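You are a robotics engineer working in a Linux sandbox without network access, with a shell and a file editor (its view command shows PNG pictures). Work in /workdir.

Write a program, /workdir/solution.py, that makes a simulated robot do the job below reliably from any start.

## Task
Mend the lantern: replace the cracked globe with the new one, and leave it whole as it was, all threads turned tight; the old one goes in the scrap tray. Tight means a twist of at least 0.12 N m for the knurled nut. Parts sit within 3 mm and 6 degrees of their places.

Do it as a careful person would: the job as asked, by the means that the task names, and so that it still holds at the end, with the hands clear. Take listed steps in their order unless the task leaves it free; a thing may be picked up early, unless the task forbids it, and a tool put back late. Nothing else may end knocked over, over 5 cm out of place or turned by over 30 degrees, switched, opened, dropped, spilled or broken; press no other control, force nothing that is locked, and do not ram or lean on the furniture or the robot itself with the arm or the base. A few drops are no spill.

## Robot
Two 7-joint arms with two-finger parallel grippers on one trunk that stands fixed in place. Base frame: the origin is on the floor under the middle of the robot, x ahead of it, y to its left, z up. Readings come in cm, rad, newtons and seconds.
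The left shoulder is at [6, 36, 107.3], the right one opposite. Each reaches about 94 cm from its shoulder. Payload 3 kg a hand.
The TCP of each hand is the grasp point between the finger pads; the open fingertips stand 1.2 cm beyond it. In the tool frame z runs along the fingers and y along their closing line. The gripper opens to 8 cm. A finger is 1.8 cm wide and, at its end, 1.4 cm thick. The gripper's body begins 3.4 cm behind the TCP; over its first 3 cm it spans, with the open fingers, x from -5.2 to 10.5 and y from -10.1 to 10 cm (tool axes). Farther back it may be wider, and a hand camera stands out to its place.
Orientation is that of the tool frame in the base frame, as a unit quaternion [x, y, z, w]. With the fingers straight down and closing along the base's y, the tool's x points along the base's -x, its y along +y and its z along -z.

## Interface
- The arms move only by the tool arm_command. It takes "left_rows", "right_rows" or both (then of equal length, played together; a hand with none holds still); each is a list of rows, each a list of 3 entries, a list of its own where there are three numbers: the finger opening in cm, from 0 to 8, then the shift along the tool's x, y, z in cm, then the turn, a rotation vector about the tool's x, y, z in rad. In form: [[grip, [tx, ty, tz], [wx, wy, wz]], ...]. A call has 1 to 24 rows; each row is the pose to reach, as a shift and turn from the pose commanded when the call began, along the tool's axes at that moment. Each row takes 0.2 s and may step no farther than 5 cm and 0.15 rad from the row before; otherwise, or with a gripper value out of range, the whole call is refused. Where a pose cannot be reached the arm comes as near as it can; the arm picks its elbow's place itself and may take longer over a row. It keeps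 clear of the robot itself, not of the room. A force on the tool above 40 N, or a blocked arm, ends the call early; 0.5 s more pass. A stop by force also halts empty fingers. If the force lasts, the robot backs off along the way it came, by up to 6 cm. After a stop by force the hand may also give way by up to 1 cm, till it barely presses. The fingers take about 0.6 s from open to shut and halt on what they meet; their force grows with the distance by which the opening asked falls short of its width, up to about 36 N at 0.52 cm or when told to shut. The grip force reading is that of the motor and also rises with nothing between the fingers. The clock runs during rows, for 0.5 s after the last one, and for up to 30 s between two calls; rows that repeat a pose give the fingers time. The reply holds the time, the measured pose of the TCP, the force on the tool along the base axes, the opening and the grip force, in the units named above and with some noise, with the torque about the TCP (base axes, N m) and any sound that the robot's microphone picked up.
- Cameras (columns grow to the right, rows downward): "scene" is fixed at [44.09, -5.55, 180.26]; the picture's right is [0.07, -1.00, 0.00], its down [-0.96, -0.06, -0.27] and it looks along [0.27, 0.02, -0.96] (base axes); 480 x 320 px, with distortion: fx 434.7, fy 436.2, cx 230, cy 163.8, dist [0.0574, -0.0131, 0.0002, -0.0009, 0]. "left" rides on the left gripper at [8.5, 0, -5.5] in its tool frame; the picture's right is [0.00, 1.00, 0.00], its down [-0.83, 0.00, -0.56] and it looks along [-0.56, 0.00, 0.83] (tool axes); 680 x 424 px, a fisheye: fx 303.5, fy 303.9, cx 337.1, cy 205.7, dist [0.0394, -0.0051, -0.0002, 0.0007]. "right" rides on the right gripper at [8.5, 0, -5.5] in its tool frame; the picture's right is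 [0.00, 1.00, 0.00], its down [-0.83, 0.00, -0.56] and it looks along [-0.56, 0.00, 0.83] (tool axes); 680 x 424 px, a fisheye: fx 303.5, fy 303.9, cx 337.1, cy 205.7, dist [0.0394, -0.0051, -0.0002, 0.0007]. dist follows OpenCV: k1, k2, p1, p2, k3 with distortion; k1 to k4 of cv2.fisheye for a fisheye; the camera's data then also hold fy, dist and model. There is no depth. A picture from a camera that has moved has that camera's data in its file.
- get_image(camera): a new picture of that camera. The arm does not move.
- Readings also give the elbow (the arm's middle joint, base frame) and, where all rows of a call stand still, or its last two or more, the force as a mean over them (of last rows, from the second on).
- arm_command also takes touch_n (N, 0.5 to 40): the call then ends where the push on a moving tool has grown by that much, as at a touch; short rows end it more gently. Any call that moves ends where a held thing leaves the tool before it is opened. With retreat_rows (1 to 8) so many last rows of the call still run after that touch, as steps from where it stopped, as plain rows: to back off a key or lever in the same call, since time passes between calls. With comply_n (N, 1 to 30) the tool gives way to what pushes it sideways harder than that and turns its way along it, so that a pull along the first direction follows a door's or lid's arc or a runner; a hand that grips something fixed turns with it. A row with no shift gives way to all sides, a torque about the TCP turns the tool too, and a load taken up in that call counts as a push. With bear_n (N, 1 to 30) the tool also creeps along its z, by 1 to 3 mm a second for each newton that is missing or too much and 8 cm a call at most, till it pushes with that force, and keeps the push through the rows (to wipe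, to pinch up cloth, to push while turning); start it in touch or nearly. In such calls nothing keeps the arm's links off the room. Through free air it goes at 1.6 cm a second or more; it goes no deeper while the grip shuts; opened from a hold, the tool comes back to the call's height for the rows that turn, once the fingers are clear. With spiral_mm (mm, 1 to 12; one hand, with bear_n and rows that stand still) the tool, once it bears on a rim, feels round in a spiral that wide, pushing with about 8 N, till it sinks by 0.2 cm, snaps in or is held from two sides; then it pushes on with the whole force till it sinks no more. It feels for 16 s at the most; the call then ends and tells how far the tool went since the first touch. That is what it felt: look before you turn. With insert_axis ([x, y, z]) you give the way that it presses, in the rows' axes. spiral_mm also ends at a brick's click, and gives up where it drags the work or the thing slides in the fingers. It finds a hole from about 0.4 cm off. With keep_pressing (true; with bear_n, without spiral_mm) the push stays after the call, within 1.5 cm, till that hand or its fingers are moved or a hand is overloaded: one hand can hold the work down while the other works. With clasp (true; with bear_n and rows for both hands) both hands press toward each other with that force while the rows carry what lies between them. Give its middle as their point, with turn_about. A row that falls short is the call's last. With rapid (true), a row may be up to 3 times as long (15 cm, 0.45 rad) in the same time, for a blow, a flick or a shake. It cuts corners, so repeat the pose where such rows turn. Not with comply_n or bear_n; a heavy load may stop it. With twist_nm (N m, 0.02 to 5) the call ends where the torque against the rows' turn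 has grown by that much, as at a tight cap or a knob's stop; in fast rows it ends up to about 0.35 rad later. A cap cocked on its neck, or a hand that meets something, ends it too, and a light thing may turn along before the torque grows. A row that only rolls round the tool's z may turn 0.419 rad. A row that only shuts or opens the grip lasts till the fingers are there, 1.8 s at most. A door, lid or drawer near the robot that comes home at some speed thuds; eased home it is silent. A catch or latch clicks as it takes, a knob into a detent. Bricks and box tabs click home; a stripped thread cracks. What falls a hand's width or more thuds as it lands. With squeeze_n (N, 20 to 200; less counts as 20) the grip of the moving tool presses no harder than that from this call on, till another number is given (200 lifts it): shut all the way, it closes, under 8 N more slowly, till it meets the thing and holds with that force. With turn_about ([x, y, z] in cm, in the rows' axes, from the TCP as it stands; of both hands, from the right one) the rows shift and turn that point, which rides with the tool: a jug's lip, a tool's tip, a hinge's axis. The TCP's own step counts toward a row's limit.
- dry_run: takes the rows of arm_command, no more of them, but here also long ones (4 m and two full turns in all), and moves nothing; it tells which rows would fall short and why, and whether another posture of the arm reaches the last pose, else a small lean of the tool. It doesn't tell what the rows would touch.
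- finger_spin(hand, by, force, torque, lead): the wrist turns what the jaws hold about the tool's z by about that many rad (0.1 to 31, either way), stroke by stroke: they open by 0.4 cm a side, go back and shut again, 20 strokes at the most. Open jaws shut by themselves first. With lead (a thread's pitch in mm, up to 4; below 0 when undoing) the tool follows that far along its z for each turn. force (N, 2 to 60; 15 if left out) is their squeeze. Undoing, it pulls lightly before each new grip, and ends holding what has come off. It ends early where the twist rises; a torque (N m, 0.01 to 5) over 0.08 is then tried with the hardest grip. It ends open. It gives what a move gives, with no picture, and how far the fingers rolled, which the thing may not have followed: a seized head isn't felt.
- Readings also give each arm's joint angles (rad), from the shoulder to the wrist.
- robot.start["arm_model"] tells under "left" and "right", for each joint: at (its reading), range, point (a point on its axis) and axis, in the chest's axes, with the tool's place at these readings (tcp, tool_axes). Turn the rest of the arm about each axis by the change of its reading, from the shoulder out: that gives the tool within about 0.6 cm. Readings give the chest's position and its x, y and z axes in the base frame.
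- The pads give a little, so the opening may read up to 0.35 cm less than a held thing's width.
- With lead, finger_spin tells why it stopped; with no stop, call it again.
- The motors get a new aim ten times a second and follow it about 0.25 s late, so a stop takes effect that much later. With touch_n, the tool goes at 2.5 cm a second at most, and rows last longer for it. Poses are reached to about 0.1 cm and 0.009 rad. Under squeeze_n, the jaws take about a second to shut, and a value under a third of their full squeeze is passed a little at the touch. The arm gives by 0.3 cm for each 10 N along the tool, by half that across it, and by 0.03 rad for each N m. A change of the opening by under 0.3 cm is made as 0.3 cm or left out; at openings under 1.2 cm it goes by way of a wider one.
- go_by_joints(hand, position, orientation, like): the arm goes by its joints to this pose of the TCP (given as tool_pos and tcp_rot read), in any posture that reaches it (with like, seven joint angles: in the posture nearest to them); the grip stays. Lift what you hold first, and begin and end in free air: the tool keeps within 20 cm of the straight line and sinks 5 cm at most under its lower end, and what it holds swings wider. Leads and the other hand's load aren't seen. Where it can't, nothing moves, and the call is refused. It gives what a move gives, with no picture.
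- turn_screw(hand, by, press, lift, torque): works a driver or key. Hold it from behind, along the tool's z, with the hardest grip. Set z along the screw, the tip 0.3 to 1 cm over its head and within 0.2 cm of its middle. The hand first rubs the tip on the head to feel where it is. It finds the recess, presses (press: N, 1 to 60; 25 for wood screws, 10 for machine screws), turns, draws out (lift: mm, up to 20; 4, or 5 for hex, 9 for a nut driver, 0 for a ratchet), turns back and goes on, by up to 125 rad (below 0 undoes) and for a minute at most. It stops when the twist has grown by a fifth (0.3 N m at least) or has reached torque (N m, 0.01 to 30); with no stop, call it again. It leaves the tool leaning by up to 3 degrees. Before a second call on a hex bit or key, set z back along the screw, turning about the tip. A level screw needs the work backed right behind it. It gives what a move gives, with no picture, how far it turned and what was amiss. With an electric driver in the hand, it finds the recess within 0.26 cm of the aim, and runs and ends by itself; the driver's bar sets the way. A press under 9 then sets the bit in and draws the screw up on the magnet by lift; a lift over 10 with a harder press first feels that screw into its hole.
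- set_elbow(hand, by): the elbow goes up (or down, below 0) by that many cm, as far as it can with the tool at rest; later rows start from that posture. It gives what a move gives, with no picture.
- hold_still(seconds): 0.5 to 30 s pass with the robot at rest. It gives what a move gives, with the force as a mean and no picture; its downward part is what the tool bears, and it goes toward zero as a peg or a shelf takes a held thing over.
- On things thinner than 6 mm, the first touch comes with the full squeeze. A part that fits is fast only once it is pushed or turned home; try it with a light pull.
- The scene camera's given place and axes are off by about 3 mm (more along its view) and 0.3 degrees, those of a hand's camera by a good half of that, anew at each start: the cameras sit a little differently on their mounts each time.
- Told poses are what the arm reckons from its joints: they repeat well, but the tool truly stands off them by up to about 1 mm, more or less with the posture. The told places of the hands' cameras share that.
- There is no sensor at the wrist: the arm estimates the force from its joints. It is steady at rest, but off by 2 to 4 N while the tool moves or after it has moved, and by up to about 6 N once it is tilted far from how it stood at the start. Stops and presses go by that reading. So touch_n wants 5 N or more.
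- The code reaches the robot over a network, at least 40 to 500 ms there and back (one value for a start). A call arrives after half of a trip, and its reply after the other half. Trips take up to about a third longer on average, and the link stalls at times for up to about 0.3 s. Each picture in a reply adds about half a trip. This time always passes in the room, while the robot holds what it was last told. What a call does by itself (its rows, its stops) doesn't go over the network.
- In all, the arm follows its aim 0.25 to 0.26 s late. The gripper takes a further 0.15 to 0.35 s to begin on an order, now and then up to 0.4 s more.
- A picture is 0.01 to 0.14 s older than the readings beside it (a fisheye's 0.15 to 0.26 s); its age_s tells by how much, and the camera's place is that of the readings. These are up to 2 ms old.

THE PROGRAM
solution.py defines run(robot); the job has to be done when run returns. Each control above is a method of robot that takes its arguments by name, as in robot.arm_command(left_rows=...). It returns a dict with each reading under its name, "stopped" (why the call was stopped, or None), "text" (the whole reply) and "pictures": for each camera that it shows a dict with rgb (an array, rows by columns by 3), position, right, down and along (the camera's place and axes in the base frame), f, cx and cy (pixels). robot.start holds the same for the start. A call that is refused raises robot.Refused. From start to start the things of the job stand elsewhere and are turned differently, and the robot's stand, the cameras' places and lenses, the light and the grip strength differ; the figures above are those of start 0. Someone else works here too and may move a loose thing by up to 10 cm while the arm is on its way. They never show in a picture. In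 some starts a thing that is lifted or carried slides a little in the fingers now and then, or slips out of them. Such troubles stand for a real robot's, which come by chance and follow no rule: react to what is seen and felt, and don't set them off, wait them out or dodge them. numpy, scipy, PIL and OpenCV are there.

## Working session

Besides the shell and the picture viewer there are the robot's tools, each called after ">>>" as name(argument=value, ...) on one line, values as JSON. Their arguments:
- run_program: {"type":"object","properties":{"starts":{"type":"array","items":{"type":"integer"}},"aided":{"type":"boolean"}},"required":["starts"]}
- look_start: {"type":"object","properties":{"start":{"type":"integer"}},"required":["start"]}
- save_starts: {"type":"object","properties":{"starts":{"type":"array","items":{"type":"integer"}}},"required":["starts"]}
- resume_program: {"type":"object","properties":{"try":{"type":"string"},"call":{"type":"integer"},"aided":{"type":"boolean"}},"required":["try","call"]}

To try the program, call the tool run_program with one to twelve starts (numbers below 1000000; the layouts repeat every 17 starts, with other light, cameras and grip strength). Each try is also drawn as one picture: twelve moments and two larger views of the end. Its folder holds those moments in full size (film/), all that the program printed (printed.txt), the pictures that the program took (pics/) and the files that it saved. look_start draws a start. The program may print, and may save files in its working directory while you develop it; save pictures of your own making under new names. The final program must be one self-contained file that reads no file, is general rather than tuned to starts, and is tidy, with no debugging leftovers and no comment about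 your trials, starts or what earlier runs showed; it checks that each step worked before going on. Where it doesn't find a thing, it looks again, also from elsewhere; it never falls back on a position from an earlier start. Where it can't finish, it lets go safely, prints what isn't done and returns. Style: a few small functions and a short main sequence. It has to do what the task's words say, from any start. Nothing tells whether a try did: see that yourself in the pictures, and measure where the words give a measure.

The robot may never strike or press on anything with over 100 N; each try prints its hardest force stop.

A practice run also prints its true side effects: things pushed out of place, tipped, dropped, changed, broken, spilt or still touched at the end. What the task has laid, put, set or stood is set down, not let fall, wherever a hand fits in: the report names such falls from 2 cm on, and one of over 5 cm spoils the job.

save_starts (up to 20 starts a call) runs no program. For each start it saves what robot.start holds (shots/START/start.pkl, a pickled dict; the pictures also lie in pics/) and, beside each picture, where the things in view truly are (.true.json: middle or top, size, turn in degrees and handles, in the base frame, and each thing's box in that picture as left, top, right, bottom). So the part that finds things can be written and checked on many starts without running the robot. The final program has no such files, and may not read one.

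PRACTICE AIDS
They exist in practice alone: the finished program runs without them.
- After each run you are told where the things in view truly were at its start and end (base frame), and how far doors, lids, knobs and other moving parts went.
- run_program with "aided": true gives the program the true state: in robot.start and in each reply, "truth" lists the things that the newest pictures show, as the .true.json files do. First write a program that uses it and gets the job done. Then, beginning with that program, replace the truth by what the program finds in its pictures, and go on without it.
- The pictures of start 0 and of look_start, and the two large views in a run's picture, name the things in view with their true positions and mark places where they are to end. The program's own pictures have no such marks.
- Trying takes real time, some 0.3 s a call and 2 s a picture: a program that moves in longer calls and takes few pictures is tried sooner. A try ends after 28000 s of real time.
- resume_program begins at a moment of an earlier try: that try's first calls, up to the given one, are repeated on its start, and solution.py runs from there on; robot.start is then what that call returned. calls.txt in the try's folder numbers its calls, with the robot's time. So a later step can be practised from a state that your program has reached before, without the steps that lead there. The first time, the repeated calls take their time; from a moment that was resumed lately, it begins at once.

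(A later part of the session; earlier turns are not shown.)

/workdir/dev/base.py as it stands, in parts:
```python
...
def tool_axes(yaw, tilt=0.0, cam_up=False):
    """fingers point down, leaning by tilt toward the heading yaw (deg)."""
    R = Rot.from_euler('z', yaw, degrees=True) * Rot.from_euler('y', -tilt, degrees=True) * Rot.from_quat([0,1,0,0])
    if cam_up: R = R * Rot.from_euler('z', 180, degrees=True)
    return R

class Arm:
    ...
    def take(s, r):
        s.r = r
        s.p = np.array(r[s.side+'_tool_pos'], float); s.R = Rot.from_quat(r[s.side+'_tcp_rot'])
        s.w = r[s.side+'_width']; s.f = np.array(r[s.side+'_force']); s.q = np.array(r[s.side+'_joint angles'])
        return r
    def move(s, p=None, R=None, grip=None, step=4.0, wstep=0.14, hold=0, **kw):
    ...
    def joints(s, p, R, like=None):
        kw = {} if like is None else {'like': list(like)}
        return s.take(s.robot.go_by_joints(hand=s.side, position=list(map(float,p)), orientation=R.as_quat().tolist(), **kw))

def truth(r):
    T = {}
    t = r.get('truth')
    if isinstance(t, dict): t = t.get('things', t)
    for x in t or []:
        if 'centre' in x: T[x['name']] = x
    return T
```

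```bash
cd /workdir; ls -R runs/002_start0 | head -60; cat runs/002_start0/calls.txt; head -c 2500 runs/002_start0/printed.txt
```

```text
runs/002_start0:
calls.txt
film
film.png
pics
printed.txt
solution.py

runs/002_start0/film:
00_0s.png
01_0s.png
02_5s.png
03_5s.png
04_5s.png
05_12s.png
06_12s.png
07_16s.png
08_16s.png
09_16s.png
10_19s.png
11_19s.png

runs/002_start0/pics:
000_left.json
000_left.png
000_right.json
000_right.png
000_scene.json
000_scene.png
002_right.json
002_right.png
005_right.json
005_right.png
008_right.json
008_right.png
013_right.json
013_right.png
014_scene.json
014_scene.png
015_left.json
015_left.png
017_right.json
017_right.png
1 3.0 s arm_command
2 3.3 s get_image
3 5.5 s arm_command
4 5.7 s get_image
5 7.5 s arm_command
6 10.0 s arm_command
7 10.2 s get_image
8 11.6 s arm_command
9 13.3 s arm_command
10 15.1 s arm_command
11 15.4 s get_image
12 15.8 s get_image
13 16.3 s get_image
14 18.0 s arm_command
15 18.3 s get_image
[{'name': 'new globe', 'centre': [68.1, -4.5, 77.7], 'size': [5.8, 5.8, 7.5], 'yaw': -153.0, 'tilt': 0, 'foot_top_z': [74.0, 81.5]}, {'name': 'lantern hood', 'centre': [73.0, -19.0, 91.6], 'size': [10.0, 10.0, 4.0], 'yaw': -90.0, 'tilt': 0, 'foot_top_z': [89.6, 93.6], 'handles': [[73.0, -19.0, 92.7]]}, {'name': 'knurled nut', 'centre': [73.0, -19.0, 94.7], 'size': [2.5, 2.5, 2.1], 'yaw': -90.0, 'tilt': 0, 'foot_top_z': [93.6, 95.7]}, {'name': 'cracked globe', 'centre': [73.0, -19.0, 86.6], 'size': [5.8, 5.8, 7.5], 'yaw': -90.0, 'tilt': 0, 'foot_top_z': [82.9, 90.4]}, {'name': 'scrap tray', 'top': [73.0, 17.0, 74.4], 'size': [16.4, 12.4], 'yaw': -90.0}, {'name': 'scrap tray', 'centre': [73.0, 17.0, 75.7], 'size': [17.0, 13.0, 3.5], 'yaw': -90.0, 'tilt': 0, 'foot_top_z': [74.0, 77.5]}, {'name': 'gas lantern valve knob',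 'centre': [68.4, -19.0, 81.2], 'handles': [[68.3, -19.0, 81.2]], 'moves': 'turns', 'axis': [-1.0, 0.0, 0.0], 'pivot': [70.4, -19.0, 81.2], 'now': 0.0, 'shut_open': [0.0, 180.0]}]
time: 3.0
left_tool_pos: [63.57, 18.41, 114.1]
left_tcp_rot: [0.0, 1.0, 0.0, 0.0]
left_force: [0.6, 0.9, -0.6]
left_torque: [0.02, 0.04, 0.01]
left_width: 7.99
left_grasp_force: 0.1
left_joint angles: [0.209, 0.129, 0.093, 1.724, -0.012, 1.29, 0.305]
left_elbow: [17.8, 32.7, 137.58]
right_tool_pos: [73.02, -19.11, 102.78]
right_tcp_rot: [0.0, 1.0, 0.0, 0.0]
right_force: [1.2, -0.2, 0.5]
right_torque: [0.18, 0.12, 0.09]
right_width: 7.99
right_grasp_force: 0.2
right_joint angles: [0.138, 0.482, 0.136, 1.51, -0.07, 1.154, 0.286]
right_elbow: [27.5, -31.9, 131.48]
right joints allow a turn about the tool's z of: [1.92, -4.189]
chest position: [-0.0, 0.01, 107.3]
chest axes: [[1.0, 0.0001, 0.0], [-0.0001, 1.0, 0.0], [0.0, 0.0, 1.0]]
dict_keys(['stopped', 'text', 'time', 'left_tool_pos', 'left_tcp_rot', 'left_force', 'left_torque', 'left_width', 'left_grasp_force', 'left_joint angles', 'left_elbow', 'right_tool_pos', 'right_tcp_rot', 'right_force', 'right_torque', 'right_width', 'right_grasp_force', 'right_joint angles', 'right_elbow', "right joints allow a turn about the tool's z of", 'chest position', 'chest axes', 'truth', 'pictures']) dict_keys([])
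taken dict_keys(['stopped', 'text', 'taken', 'truth', 'pictures'])
time: 10.0
left_tool_pos: [63.59, 18.38, 114.09]
left_tcp_rot: [0.0, 1.0, 0.0, 0.0]
left_force: [0.0, 0.9, 0.8]
left_torque: [0.05, 0.02, -0.19]
left_width: 7.99
left_grasp_force: 0.1
left_joint angles: [0.209, 0.129, 0.093, 1.724, -0.012, 1.29, 0.305]
left_
```

View /workdir/runs/002_start0/film.png

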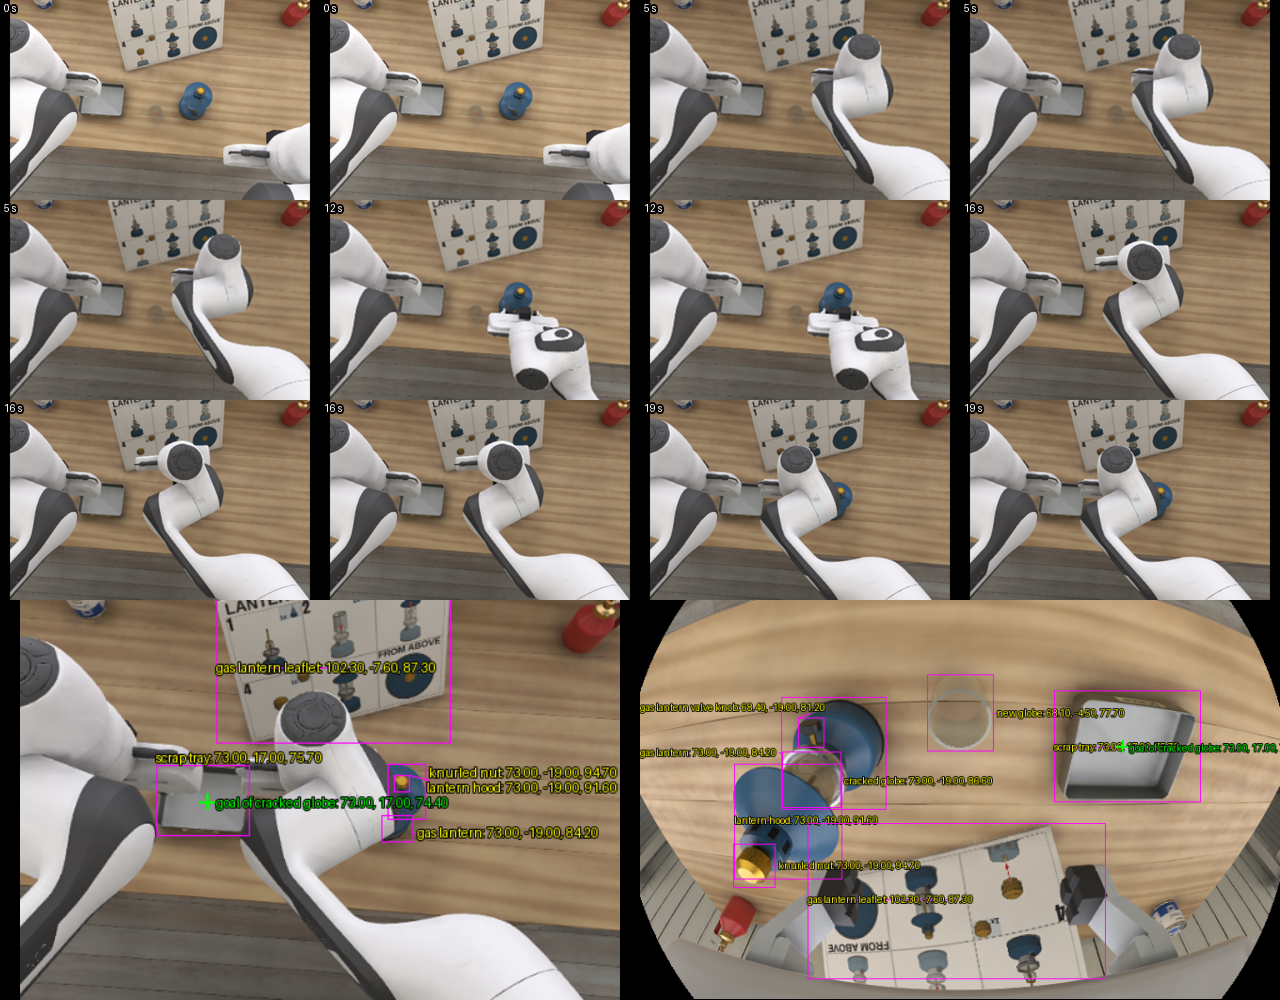

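```bash
cd /workdir; cat > dev/mont.py <<'E'
import cv2,numpy as np,sys
# mont.py out cols scale rot files...
out,cols,sc,rot=sys.argv[1],int(sys.argv[2]),float(sys.argv[3]),int(sys.argv[4])
ims=[]
for f in sys.argv[5:]:
    im=cv2.imread(f)
    if rot: im=cv2.rotate(im,cv2.ROTATE_180)
    im=cv2.resize(im,None,fx=sc,fy=sc,interpolation=cv2.INTER_CUBIC if sc>1 else cv2.INTER_AREA)
    cv2.putText(im,'/'.join(f.split('/')[-3::2]),(5,14),0,0.45,(0,255,255),1)
    ims.append(im)
H=max(i.shape[0] for i in ims);W=max(i.shape[1] for i in ims)
ims=[cv2.copyMakeBorder(i,0,H-i.shape[0],0,W-i.shape[1],0) for i in ims]
while len(ims)%cols: ims.append(np.zeros_like(ims[0]))
cv2.imwrite(out,np.vstack([np.hstack(ims[r:r+cols]) for r in range(0,len(ims),cols)]))
E
P=runs/002_start0/pics; python3 dev/mont.py /tmp/m.png 2 1.3 1 $P/002_right.png $P/005_right.png $P/008_right.png $P/013_right.png $P/017_right.png $P/015_left.png
```

```text
(no output)
```

View /tmp/m.png

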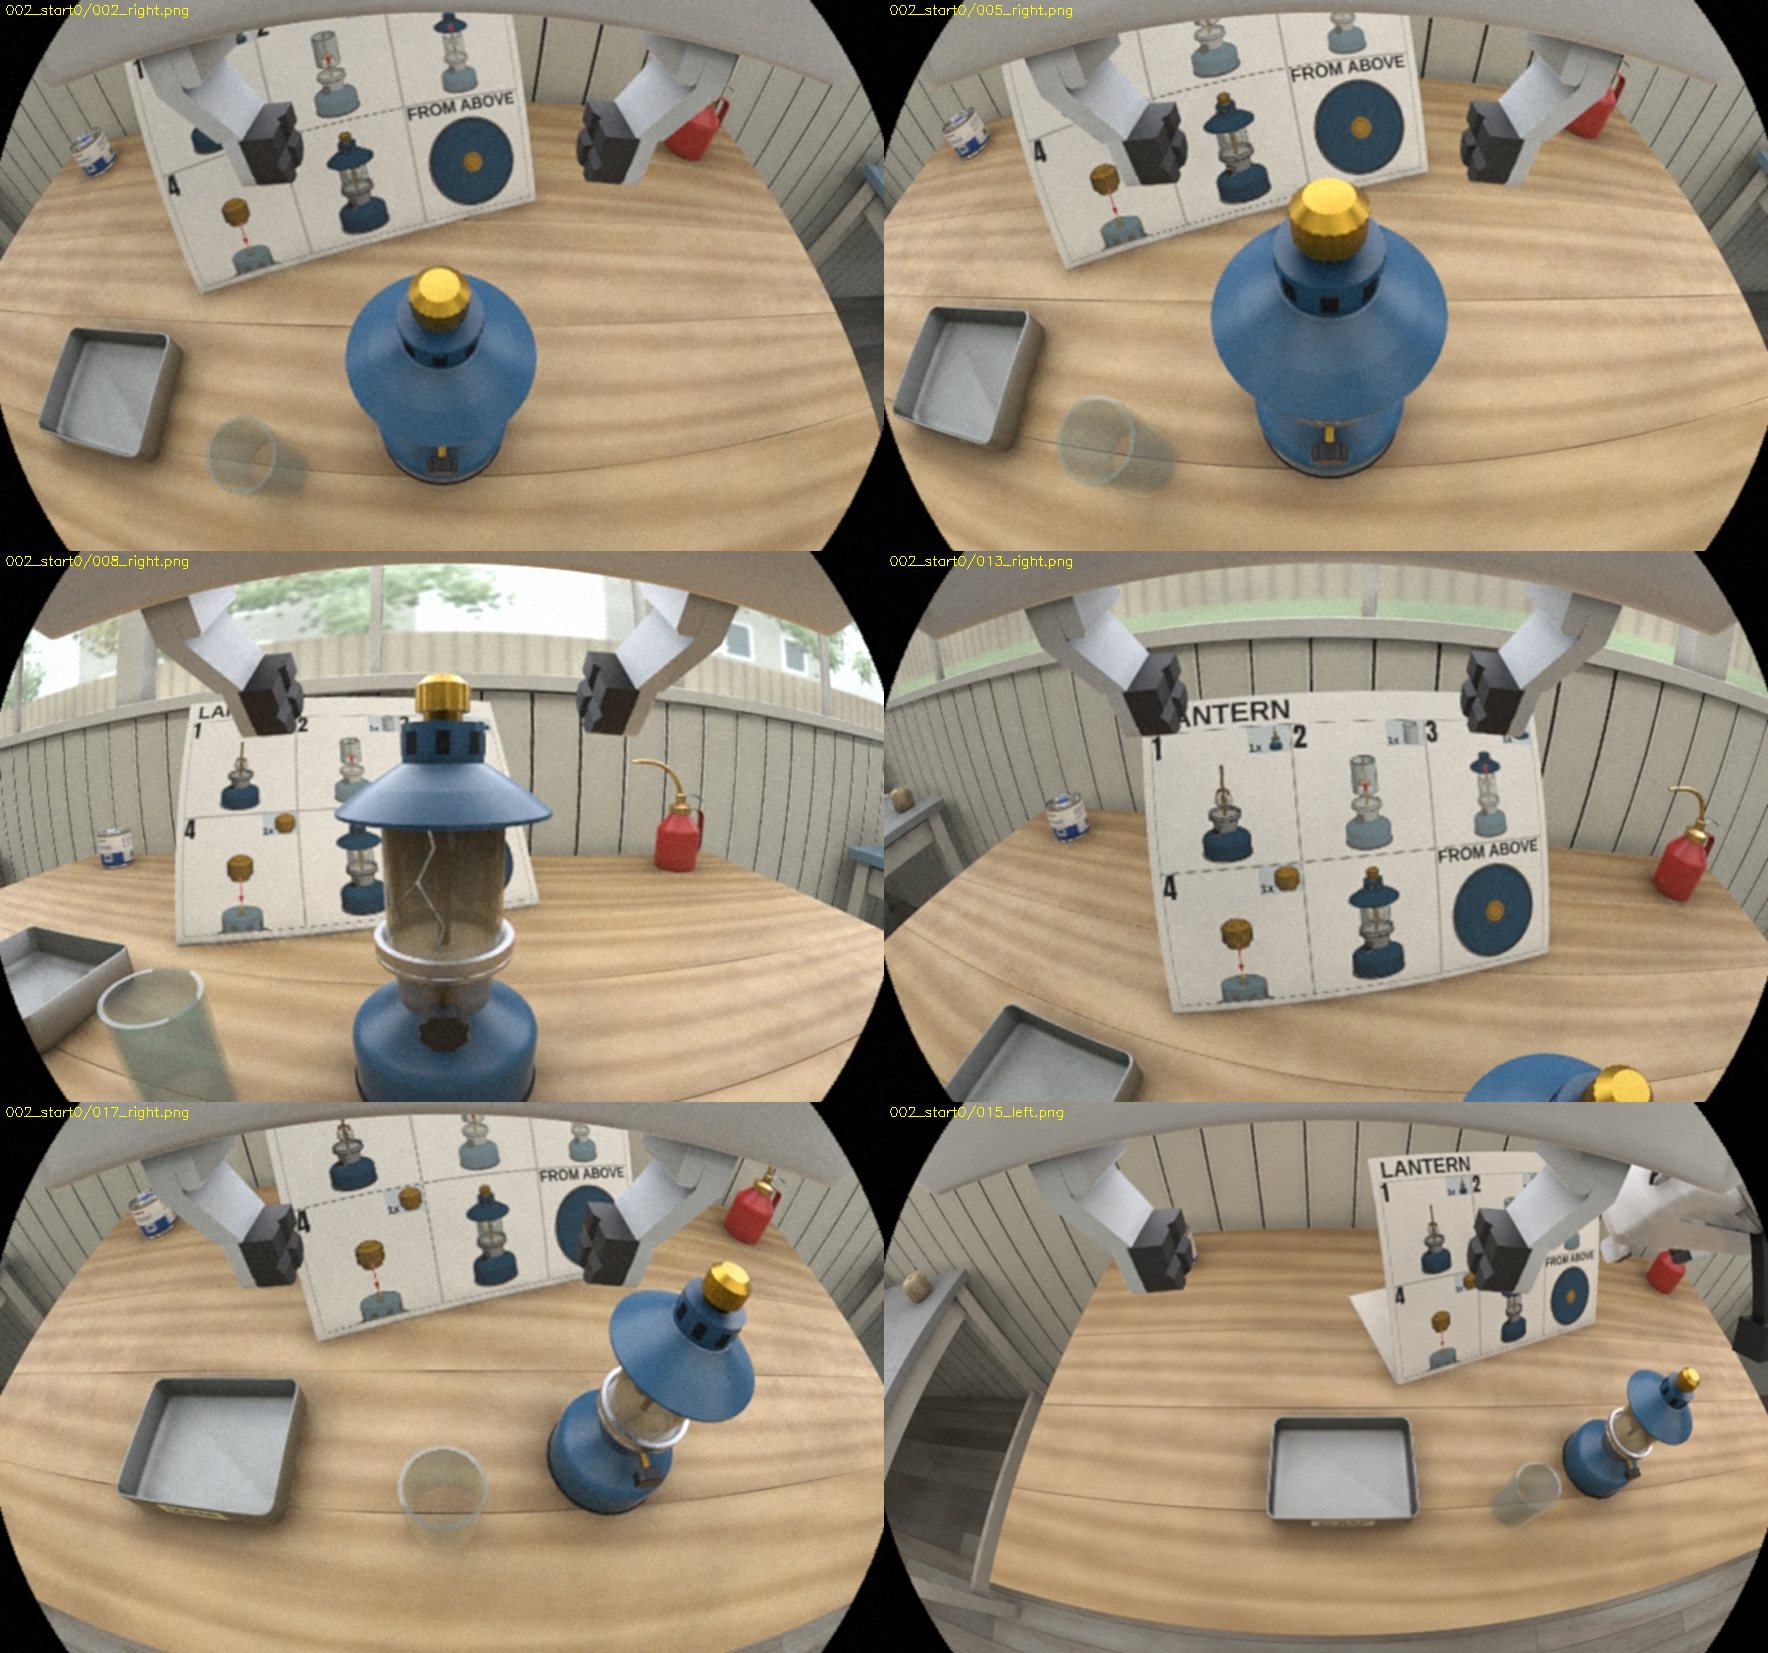

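```bash
cd /workdir; cat >> dev/base.py <<'E'

def brief(tag, a):
    r = a.r
    extra = [l for l in r['text'].split('\n') if not l.startswith(('left_','right_','chest','time','right joints','left joints'))]
    print(f"[{r['time']:.1f}] {tag}: p={np.round(a.p,2)} w={a.w} g={r[a.side+'_grasp_force']} f={a.f} t={r[a.side+'_torque']} q={a.q} stop={r['stopped']} {extra}")
def tr(robot, cam='right'):
    T = truth(robot.get_image(camera=cam))
    print('   truth', {n:(t['centre'], t.get('yaw'), t.get('tilt')) for n,t in T.items() if 'valve' not in n and 'leaf' not in n and 'tray' not in n})
    return T
E
cat > dev/e2.py <<'E'
def run(robot):
    T = truth(robot.start)
    L = np.array(T['knurled nut']['centre']); G = np.array(T['new globe']['centre'])
    a = Arm(robot, 'right')
    R0 = tool_axes(0)
    a.move(L + [0,0,6], R0, grip=4.5); brief('above', a)
    a.move(L + [0,0,6], R0); brief('above', a)
    a.move([L[0],L[1],95.3], R0, step=1.5); brief('at', a)
    a.move([L[0],L[1],95.3], R0, step=1.5); brief('at', a)
    tr(robot)
    for k in range(4):
        a.take(robot.finger_spin(hand='right', by=-31, lead=-1.0, force=15, torque=0.6)); brief('spin', a)
        print({k:v for k,v in a.r.items() if k not in ('text','truth','pictures') and not k.startswith(('left_','right_'))})
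        tr(robot)
        if a.w < 2.7: break
    a.grip = 0
    a.move(a.p + [0,0,3], step=1); brief('lift', a)
    tr(robot)
E
cat dev/base.py dev/e2.py > solution.py
```

```text
(no output)
```

>>> run_program(starts=[0], aided=true)

```text
start 0: the program ran to its end; ended at 201 s after 13 calls; force stops 0; side effects: lantern nut is still touched; picture: runs/003_start0/film.png
truly, at the start (base frame, cm): new globe middle [68.1, -4.5, 77.7], turned -153.0 degrees; lantern hood middle [73.0, -19.0, 91.6], turned -90.0 degrees; knurled nut middle [73.0, -19.0, 94.7], turned -90.0 degrees; cracked globe middle [73.0, -19.0, 86.6], turned -90.0 degrees; scrap tray top [73.0, 17.0, 74.4], turned -90.0 degrees; scrap tray middle [73.0, 17.0, 75.7], turned -90.0 degrees; gas lantern valve knob middle [68.4, -19.0, 81.2], turned to 0.0 degrees (shut 0.0, open 180.0)
truly, at the end (base frame, cm): new globe middle [68.1, -4.5, 77.7], turned -153.0 degrees; lantern hood middle [73.0, -19.0, 91.6], turned -90.0 degrees; knurled nut middle [73.0, -19.0, 98.8], turned 83.0 degrees; cracked globe middle [73.0, -19.0, 86.6], turned -90.0 degrees; scrap tray top [73.0, 17.0, 74.4], turned -90.0 degrees; gas lantern valve knob middle [68.4, -19.0, 81.2], turned to 0.0 degrees (shut 0.0, open 180.0); gas lantern middle [73.0, -19.0, 84.2], turned -90.0 degrees; gas lantern leaflet middle [102.3, -7.6, 87.3], turned -71.0 degrees; scrap tray middle [73.0, 17.0, 75.7], turned -90.0 degrees
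truly, parts that move: gas lantern valve knob turns from 0 (shut) to 180 (open) degrees: 0 at the start, 0 to 0 on the way, 0 at the end
73.0, -19.0, 86.6], -90.0, 0), 'gas lantern': ([73.0, -19.0, 84.2], -90.0, 0)}
[74.8] spin: p=[ 73.01 -19.05  95.51] w=3.81 g=0.2 f=[1.2 1.4 0.4] t=[0.0, 0.16, 0.18] q=[-0.318  0.679  0.716  1.569 -0.49   1.08  -3.48 ] stop=None ['fingers rolled: -16.581', 'strokes: 6']
{'stopped': None, 'time': 74.8, 'chest position': [-0.0, 0.01, 107.3], 'chest axes': [[1.0, 0.0, 0.0], [0.0, 1.0, 0.0], [0.0, 0.0, 1.0]], 'fingers rolled': -16.581, 'strokes': 6}
   truth {'new globe': ([68.1, -4.5, 77.7], -153.0, 0), 'lantern hood': ([73.0, -19.0, 91.6], -90.0, 0), 'knurled nut': ([73.0, -19.0, 95.0], 93.0, 0), 'cracked globe': ([73.0, -19.0, 86.6], -90.0, 0), 'gas lantern': ([73.0, -19.0, 84.2], -90.0, 0)}
[152.0] spin: p=[ 73.01 -19.06  95.71] w=3.81 g=0.1 f=[ 0.6  0.3 -0.1] t=[0.17, 0.0, 0.19] q=[-0.281  0.653  0.663  1.578 -0.449  1.061 -3.32 ] stop=None ['fingers rolled: -15.533', 'strokes: 6']
{'stopped': None, 'time': 152.0, 'chest position': [-0.0, 0.01, 107.3], 'chest axes': [[1.0, 0.0, 0.0], [0.0, 1.0, 0.0], [0.0, 0.0, 1.0]], 'fingers rolled': -15.533, 'strokes': 6}
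   truth {'new globe': ([68.1, -4.5, 77.7], -153.0, 0), 'lantern hood': ([73.0, -19.0, 91.6], -90.0, 0), 'knurled nut': ([73.0, -19.0, 95.2], -97.0, 0), 'cracked globe': ([73.0, -19.0, 86.6], -90.0, 0), 'gas lantern': ([73.0, -19.0, 84.2], -90.0, 0)}
[198.8] spin: p=[ 73.02 -19.04  96.33] w=2.43 g=17.3 f=[ 0.6  1.6 -0.8] t=[0.04, 0.08, 0.09] q=[-0.288  0.642  0.667  1.581 -0.435  1.059 -3.327] stop=it has come off its thread and is still held ['fingers rolled: -9.425', 'strokes: 4', 'stopped: it has come off its thread and is still held']
{'stopped': 'it has come off its thread and is still held', 'time': 198.8, 'chest position': [-0.0, 0.01, 107.3], 'chest axes': [[1.0, 0.0, 0.0], [0.0, 1.0, 0.0], [0.0, 0.0, 1.0]], 'fingers rolled': -9.425, 'strokes': 4}
   truth {'new globe': ([68.1, -4.5, 77.7], -153.0, 0), 'lantern hood': ([73.0, -19.0, 91.6], -90.0, 0), 'knurled nut': ([73.0, -19.0, 95.8], 83.0, 1), 'cracked globe': ([73.0, -19.0, 86.6], -90.0, 0), 'gas lantern': ([73.0, -19.0, 84.2], -90.0, 0)}
[200.6] lift: p=[ 72.98 -19.02  99.42] w=2.4 g=35.1 f=[ 0.3 -0.6  0. ] t=[0.02, 0.07, 0.19] q=[-0.295  0.607  0.684  1.555 -0.41   1.115 -3.342] stop=None []
   truth {'new globe': ([68.1, -4.5, 77.7], -153.0, 0), 'lantern hood': ([73.0, -19.0, 91.6], -90.0, 0), 'knurled nut': ([73.0, -19.0, 98.8], 83.0, 1), 'cracked globe': ([73.0, -19.0, 86.6], -90.0, 0), 'gas lantern': ([73.0, -19.0, 84.2], -90.0, 0)}
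```

```bash
cd /workdir; cat runs/003_start0/calls.txt; cat > dev/e3.py <<'E'
def run(robot):
    L = np.array([73,-19,94.7])
    a = Arm(robot, 'right'); a.grip = 0
    b = Arm(robot, 'left')
    print(robot.start['text'])
    N = np.array([64,-40,0.])
    q = a.R
    a.move([N[0],N[1],99]); brief('over', a)
    a.move([N[0],N[1],77.5]); brief('down', a); tr(robot)
    a.move([N[0],N[1],74.5], step=0.3, touch_n=5); brief('touch', a); tr(robot)
    a.move(grip=4.5); brief('open', a); tr(robot)
    a.move([N[0],N[1],100]); brief('up', a)
    R0 = tool_axes(0)
    a.joints([L[0],L[1],100], R0, like=[0.138, 0.482, 0.136, 1.51, -0.07, 1.154, 0.286]); brief('joints', a)
    a.move([L[0],L[1],99], R0, grip=6); tr(robot)
    a.move([L[0],L[1],93.3], R0, step=1.5); a.move([L[0],L[1],93.3], R0); brief('at hood', a); tr(robot)
    a.move(grip=0); brief('shut', a); tr(robot)
    a.move(a.p+[0,0,7], step=0.7); brief('lift', a); tr(robot)
    H = np.array([78,-40,0.])
    a.move([H[0],H[1],100]); brief('over', a); tr(robot)
    a.move([H[0],H[1],79.5]); brief('down', a); tr(robot)
    a.move([H[0],H[1],76.5], step=0.3, touch_n=5); brief('touch', a); tr(robot)
    a.move(grip=8); brief('open', a); tr(robot)
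    a.move([H[0],H[1],102]); tr(robot)
    a.move([L[0],L[1],102]); tr(robot)
    a.move([L[0],L[1],97]); tr(robot)
    a.move([L[0]-6,L[1],99], tool_axes(0,20)); tr(robot)
    # show the hand to the other camera
    a.move([62,-8,105], tool_axes(0,0)); 
    b.move([62,12,110], tool_axes(-90,45)); brief('left', b); tr(robot,'left')
    a.move([62,-8,105], tool_axes(45,0)); tr(robot,'left')
    a.move([62,-8,105], tool_axes(90,0)); tr(robot,'left')
E
cat dev/base.py dev/e3.py > solution.py
```

```text
1 2.6 s arm_command
2 3.6 s arm_command
3 5.2 s arm_command
4 6.2 s arm_command
5 6.5 s get_image
6 74.8 s finger_spin
7 75.1 s get_image
8 152.0 s finger_spin
9 152.2 s get_image
10 198.8 s finger_spin
11 199.1 s get_image
12 200.6 s arm_command
13 200.9 s get_image
```

>>> resume_program(try="003_start0", call=12, aided=true)

```text
start 0: the program ran to its end; ended at 259 s after 41 calls; force stops 0; side effects: none; picture: runs/004_start0/film.png
truly, at the start (base frame, cm): new globe middle [68.1, -4.5, 77.7], turned -153.0 degrees; lantern hood middle [73.0, -19.0, 91.6], turned -90.0 degrees; knurled nut middle [73.0, -19.0, 94.7], turned -90.0 degrees; cracked globe middle [73.0, -19.0, 86.6], turned -90.0 degrees; scrap tray top [73.0, 17.0, 74.4], turned -90.0 degrees; scrap tray middle [73.0, 17.0, 75.7], turned -90.0 degrees; gas lantern valve knob middle [68.4, -19.0, 81.2], turned to 0.0 degrees (shut 0.0, open 180.0)
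truly, at the end (base frame, cm): new globe middle [68.1, -4.5, 77.7], turned -153.0 degrees; lantern hood middle [78.0, -40.1, 76.0], turned -90.0 degrees; knurled nut middle [64.0, -40.0, 75.0], turned 83.0 degrees; cracked globe middle [73.0, -19.0, 86.6], turned -90.0 degrees; scrap tray top [73.0, 17.0, 74.4], turned -90.0 degrees; gas lantern valve knob middle [68.4, -19.0, 81.2], turned to 0.0 degrees (shut 0.0, open 180.0); gas lantern middle [73.0, -19.0, 84.2], turned -90.0 degrees; scrap tray middle [73.0, 17.0, 75.7], turned -90.0 degrees
truly, parts that move: gas lantern valve knob turns from 0 (shut) to 180 (open) degrees: 0 at the start, 0 to 0 on the way, 0 at the end
ed globe': ([73.0, -19.0, 86.6], -90.0, 0), 'gas lantern': ([73.0, -19.0, 84.2], -90.0, 0), 'oil can': ([115.0, -57.0, 83.3], -75.0, 0)}
[238.9] open: p=[ 78.06 -40.1   77.75] w=7.99 g=0.0 f=[ 0.5 -0.2  1.1] t=[0.04, 0.06, -0.05] q=[-0.117  0.932  0.075  1.421 -0.086  0.791 -0.014] stop=None []
   truth {'new globe': ([68.1, -4.5, 77.7], -153.0, 0), 'lantern hood': ([78.0, -40.1, 76.0], -90.0, 0), 'knurled nut': ([64.0, -40.0, 75.0], 83.0, 0), 'cracked globe': ([73.0, -19.0, 86.6], -90.0, 0), 'gas lantern': ([73.0, -19.0, 84.2], -90.0, 0), 'oil can': ([115.0, -57.0, 83.3], -75.0, 0)}
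   truth {'new globe': ([68.1, -4.5, 77.7], -153.0, 0), 'lantern hood': ([78.0, -40.1, 76.0], -90.0, 0), 'knurled nut': ([64.0, -40.0, 75.0], 83.0, 0), 'cracked globe': ([73.0, -19.0, 86.6], -90.0, 0), 'gas lantern': ([73.0, -19.0, 84.2], -90.0, 0)}
   truth {'new globe': ([68.1, -4.5, 77.7], -153.0, 0), 'lantern hood': ([78.0, -40.1, 76.0], -90.0, 0), 'knurled nut': ([64.0, -40.0, 75.0], 83.0, 0), 'cracked globe': ([73.0, -19.0, 86.6], -90.0, 0), 'gas lantern': ([73.0, -19.0, 84.2], -90.0, 0)}
   truth {'new globe': ([68.1, -4.5, 77.7], -153.0, 0), 'lantern hood': ([78.0, -40.1, 76.0], -90.0, 0), 'knurled nut': ([64.0, -40.0, 75.0], 83.0, 0), 'cracked globe': ([73.0, -19.0, 86.6], -90.0, 0), 'gas lantern': ([73.0, -19.0, 84.2], -90.0, 0)}
   truth {'new globe': ([68.1, -4.5, 77.7], -153.0, 0), 'lantern hood': ([78.0, -40.1, 76.0], -90.0, 0), 'knurled nut': ([64.0, -40.0, 75.0], 83.0, 0), 'cracked globe': ([73.0, -19.0, 86.6], -90.0, 0), 'gas lantern': ([73.0, -19.0, 84.2], -90.0, 0)}
[253.2] left: p=[ 62.03  12.   110.02] w=7.99 g=0.1 f=[ 3.3 -0.1 -0.8] t=[0.44, 0.27, -0.35] q=[ 0.12   0.096  0.11   1.993  0.901  1.056 -1.812] stop=None []
   truth {'new globe': ([68.1, -4.5, 77.7], -153.0, 0), 'lantern hood': ([78.0, -40.1, 76.0], -90.0, 0), 'knurled nut': ([64.0, -40.0, 75.0], 83.0, 0), 'cracked globe': ([73.0, -19.0, 86.6], -90.0, 0), 'gas lantern': ([73.0, -19.0, 84.2], -90.0, 0)}
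   truth {'new globe': ([68.1, -4.5, 77.7], -153.0, 0), 'lantern hood': ([78.0, -40.1, 76.0], -90.0, 0), 'knurled nut': ([64.0, -40.0, 75.0], 83.0, 0), 'cracked globe': ([73.0, -19.0, 86.6], -90.0, 0), 'gas lantern': ([73.0, -19.0, 84.2], -90.0, 0)}
   truth {'new globe': ([68.1, -4.5, 77.7], -153.0, 0), 'lantern hood': ([78.0, -40.1, 76.0], -90.0, 0), 'knurled nut': ([64.0, -40.0, 75.0], 83.0, 0), 'cracked globe': ([73.0, -19.0, 86.6], -90.0, 0), 'gas lantern': ([73.0, -19.0, 84.2], -90.0, 0)}
```

```bash
cd /workdir; grep -E '^\[' runs/004_start0/printed.txt; ls runs/004_start0/pics/*.png; P=runs/004_start0/pics; F=$(ls $P/*_right.png | tail -12); python3 dev/mont.py /tmp/m.png 3 0.95 1 $F;  F=$(ls $P/*_left.png | tail -3); python3 dev/mont.py /tmp/m2.png 2 1.3 1 $F
```

```text
[202.6] over: p=[ 63.96 -39.91  99.04] w=2.4 g=35.0 f=[ 1.9  1.2 -0.5] t=[-0.08, 0.22, 0.14] q=[-1.051  0.34   1.037  2.046 -0.356  0.937 -3.648] stop=None []
[204.8] down: p=[ 64.   -40.12  77.39] w=2.4 g=34.8 f=[1.5 0.6 0.6] t=[0.13, 0.17, 0.17] q=[-0.738  0.75   0.641  2.03  -0.778  0.607 -3.384] stop=None []
[207.7] touch: p=[ 63.99 -40.05  75.58] w=2.4 g=35.3 f=[-0.2  0.5  1.4] t=[0.1, -0.04, 0.25] q=[-0.714  0.789  0.609  2.012 -0.806  0.585 -3.367] stop=stopped in row 8 (right hand): the force on the tool changed by as much as was asked; the commanded pose now lies on the row's line, as far along as the tool got ["stopped in row 8 (right hand): the force on the tool changed by as much as was asked; the commanded pose now lies on the row's line, as far along as the tool got"]
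[209.3] open: p=[ 63.99 -40.05  75.58] w=4.51 g=0.0 f=[-0.3  0.5  1.4] t=[0.11, -0.04, 0.25] q=[-0.714  0.789  0.609  2.012 -0.806  0.585 -3.367] stop=None []
[212.1] up: p=[ 63.98 -39.98 100.02] w=4.51 g=0.0 f=[-0.3  0.7  0.6] t=[-0.02, -0.04, 0.02] q=[-1.133  0.374  1.136  2.03  -0.403  0.976 -3.613] stop=None []
[218.4] joints: p=[ 73.04 -19.01  99.99] w=4.51 g=0.0 f=[1.6 0.4 0. ] t=[0.12, 0.04, 0.12] q=[ 0.091  0.51   0.194  1.545 -0.106  1.096  0.307] stop=None []
[222.9] at hood: p=[ 73.02 -18.99  93.35] w=5.99 g=0.1 f=[0.8 0.7 0.7] t=[0.05, 0.0, 0.09] q=[ 0.098  0.585  0.182  1.602 -0.12   0.967  0.316] stop=None []
[225.5] shut: p=[ 73.03 -19.1   93.34] w=3.75 g=35.9 f=[0.6 0.3 0.4] t=[0.07, 0.02, 0.1] q=[ 0.096  0.585  0.182  1.604 -0.12   0.965  0.314] stop=None []
[228.9] lift: p=[ 72.94 -19.05 100.4 ] w=3.75 g=35.9 f=[ 0.4 -0.3 -1. ] t=[0.09, 0.1, 0.07] q=[ 0.094  0.504  0.188  1.543 -0.101  1.105  0.304] stop=None []
[231.4] over: p=[ 78.02 -39.96 100.01] w=3.75 g=36.2 f=[0.6 0.4 0. ] t=[0.11, 0.03, 0.11] q=[-0.134  0.613  0.106  1.372 -0.065  1.161 -0.024] stop=None []
[233.8] down: p=[ 78.15 -40.03  79.5 ] w=3.75 g=36.2 f=[ 0.8  1.2 -0.1] t=[-0.19, 0.06, 0.02] q=[-0.119  0.901  0.079  1.428 -0.084  0.815 -0.014] stop=None []
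[236.8] touch: p=[ 78.06 -40.11  77.74] w=3.75 g=35.8 f=[ 0.7 -0.2  1.2] t=[0.03, 0.01, -0.05] q=[-0.117  0.932  0.075  1.421 -0.086  0.792 -0.014] stop=stopped in row 9 (right hand): the force on the tool changed by as much as was asked; the commanded pose now lies on the row's line, as far along as the tool got ["stopped in row 9 (right hand): the force on the tool changed by as much as was asked; the commanded pose now lies on the row's line, as far along as the tool got"]
[238.9] open: p=[ 78.06 -40.1   77.75] w=7.99 g=0.0 f=[ 0.5 -0.2  1.1] t=[0.04, 0.06, -0.05] q=[-0.117  0.932  0.075  1.421 -0.086  0.791 -0.014] stop=None []
[253.2] left: p=[ 62.03  12.   110.02] w=7.99 g=0.1 f=[ 3.3 -0.1 -0.8] t=[0.44, 0.27, -0.35] q=[ 0.12   0.096  0.11   1.993  0.901  1.056 -1.812] stop=None []
runs/004_start0/pics/020_right.png
runs/004_start0/pics/022_right.png
runs/004_start0/pics/025_right.png
runs/004_start0/pics/029_right.png
runs/004_start0/pics/033_right.png
runs/004_start0/pics/035_right.png
runs/004_start0/pics/037_right.png
runs/004_start0/pics/039_right.png
runs/004_start0/pics/042_right.png
runs/004_start0/pics/044_right.png
runs/004_start0/pics/046_right.png
runs/004_start0/pics/048_right.png
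runs/004_start0/pics/050_right.png
runs/004_start0/pics/052_right.png
runs/004_start0/pics/055_right.png
runs/004_start0/pics/058_left.png
runs/004_start0/pics/060_left.png
runs/004_start0/pics/062_left.png
```

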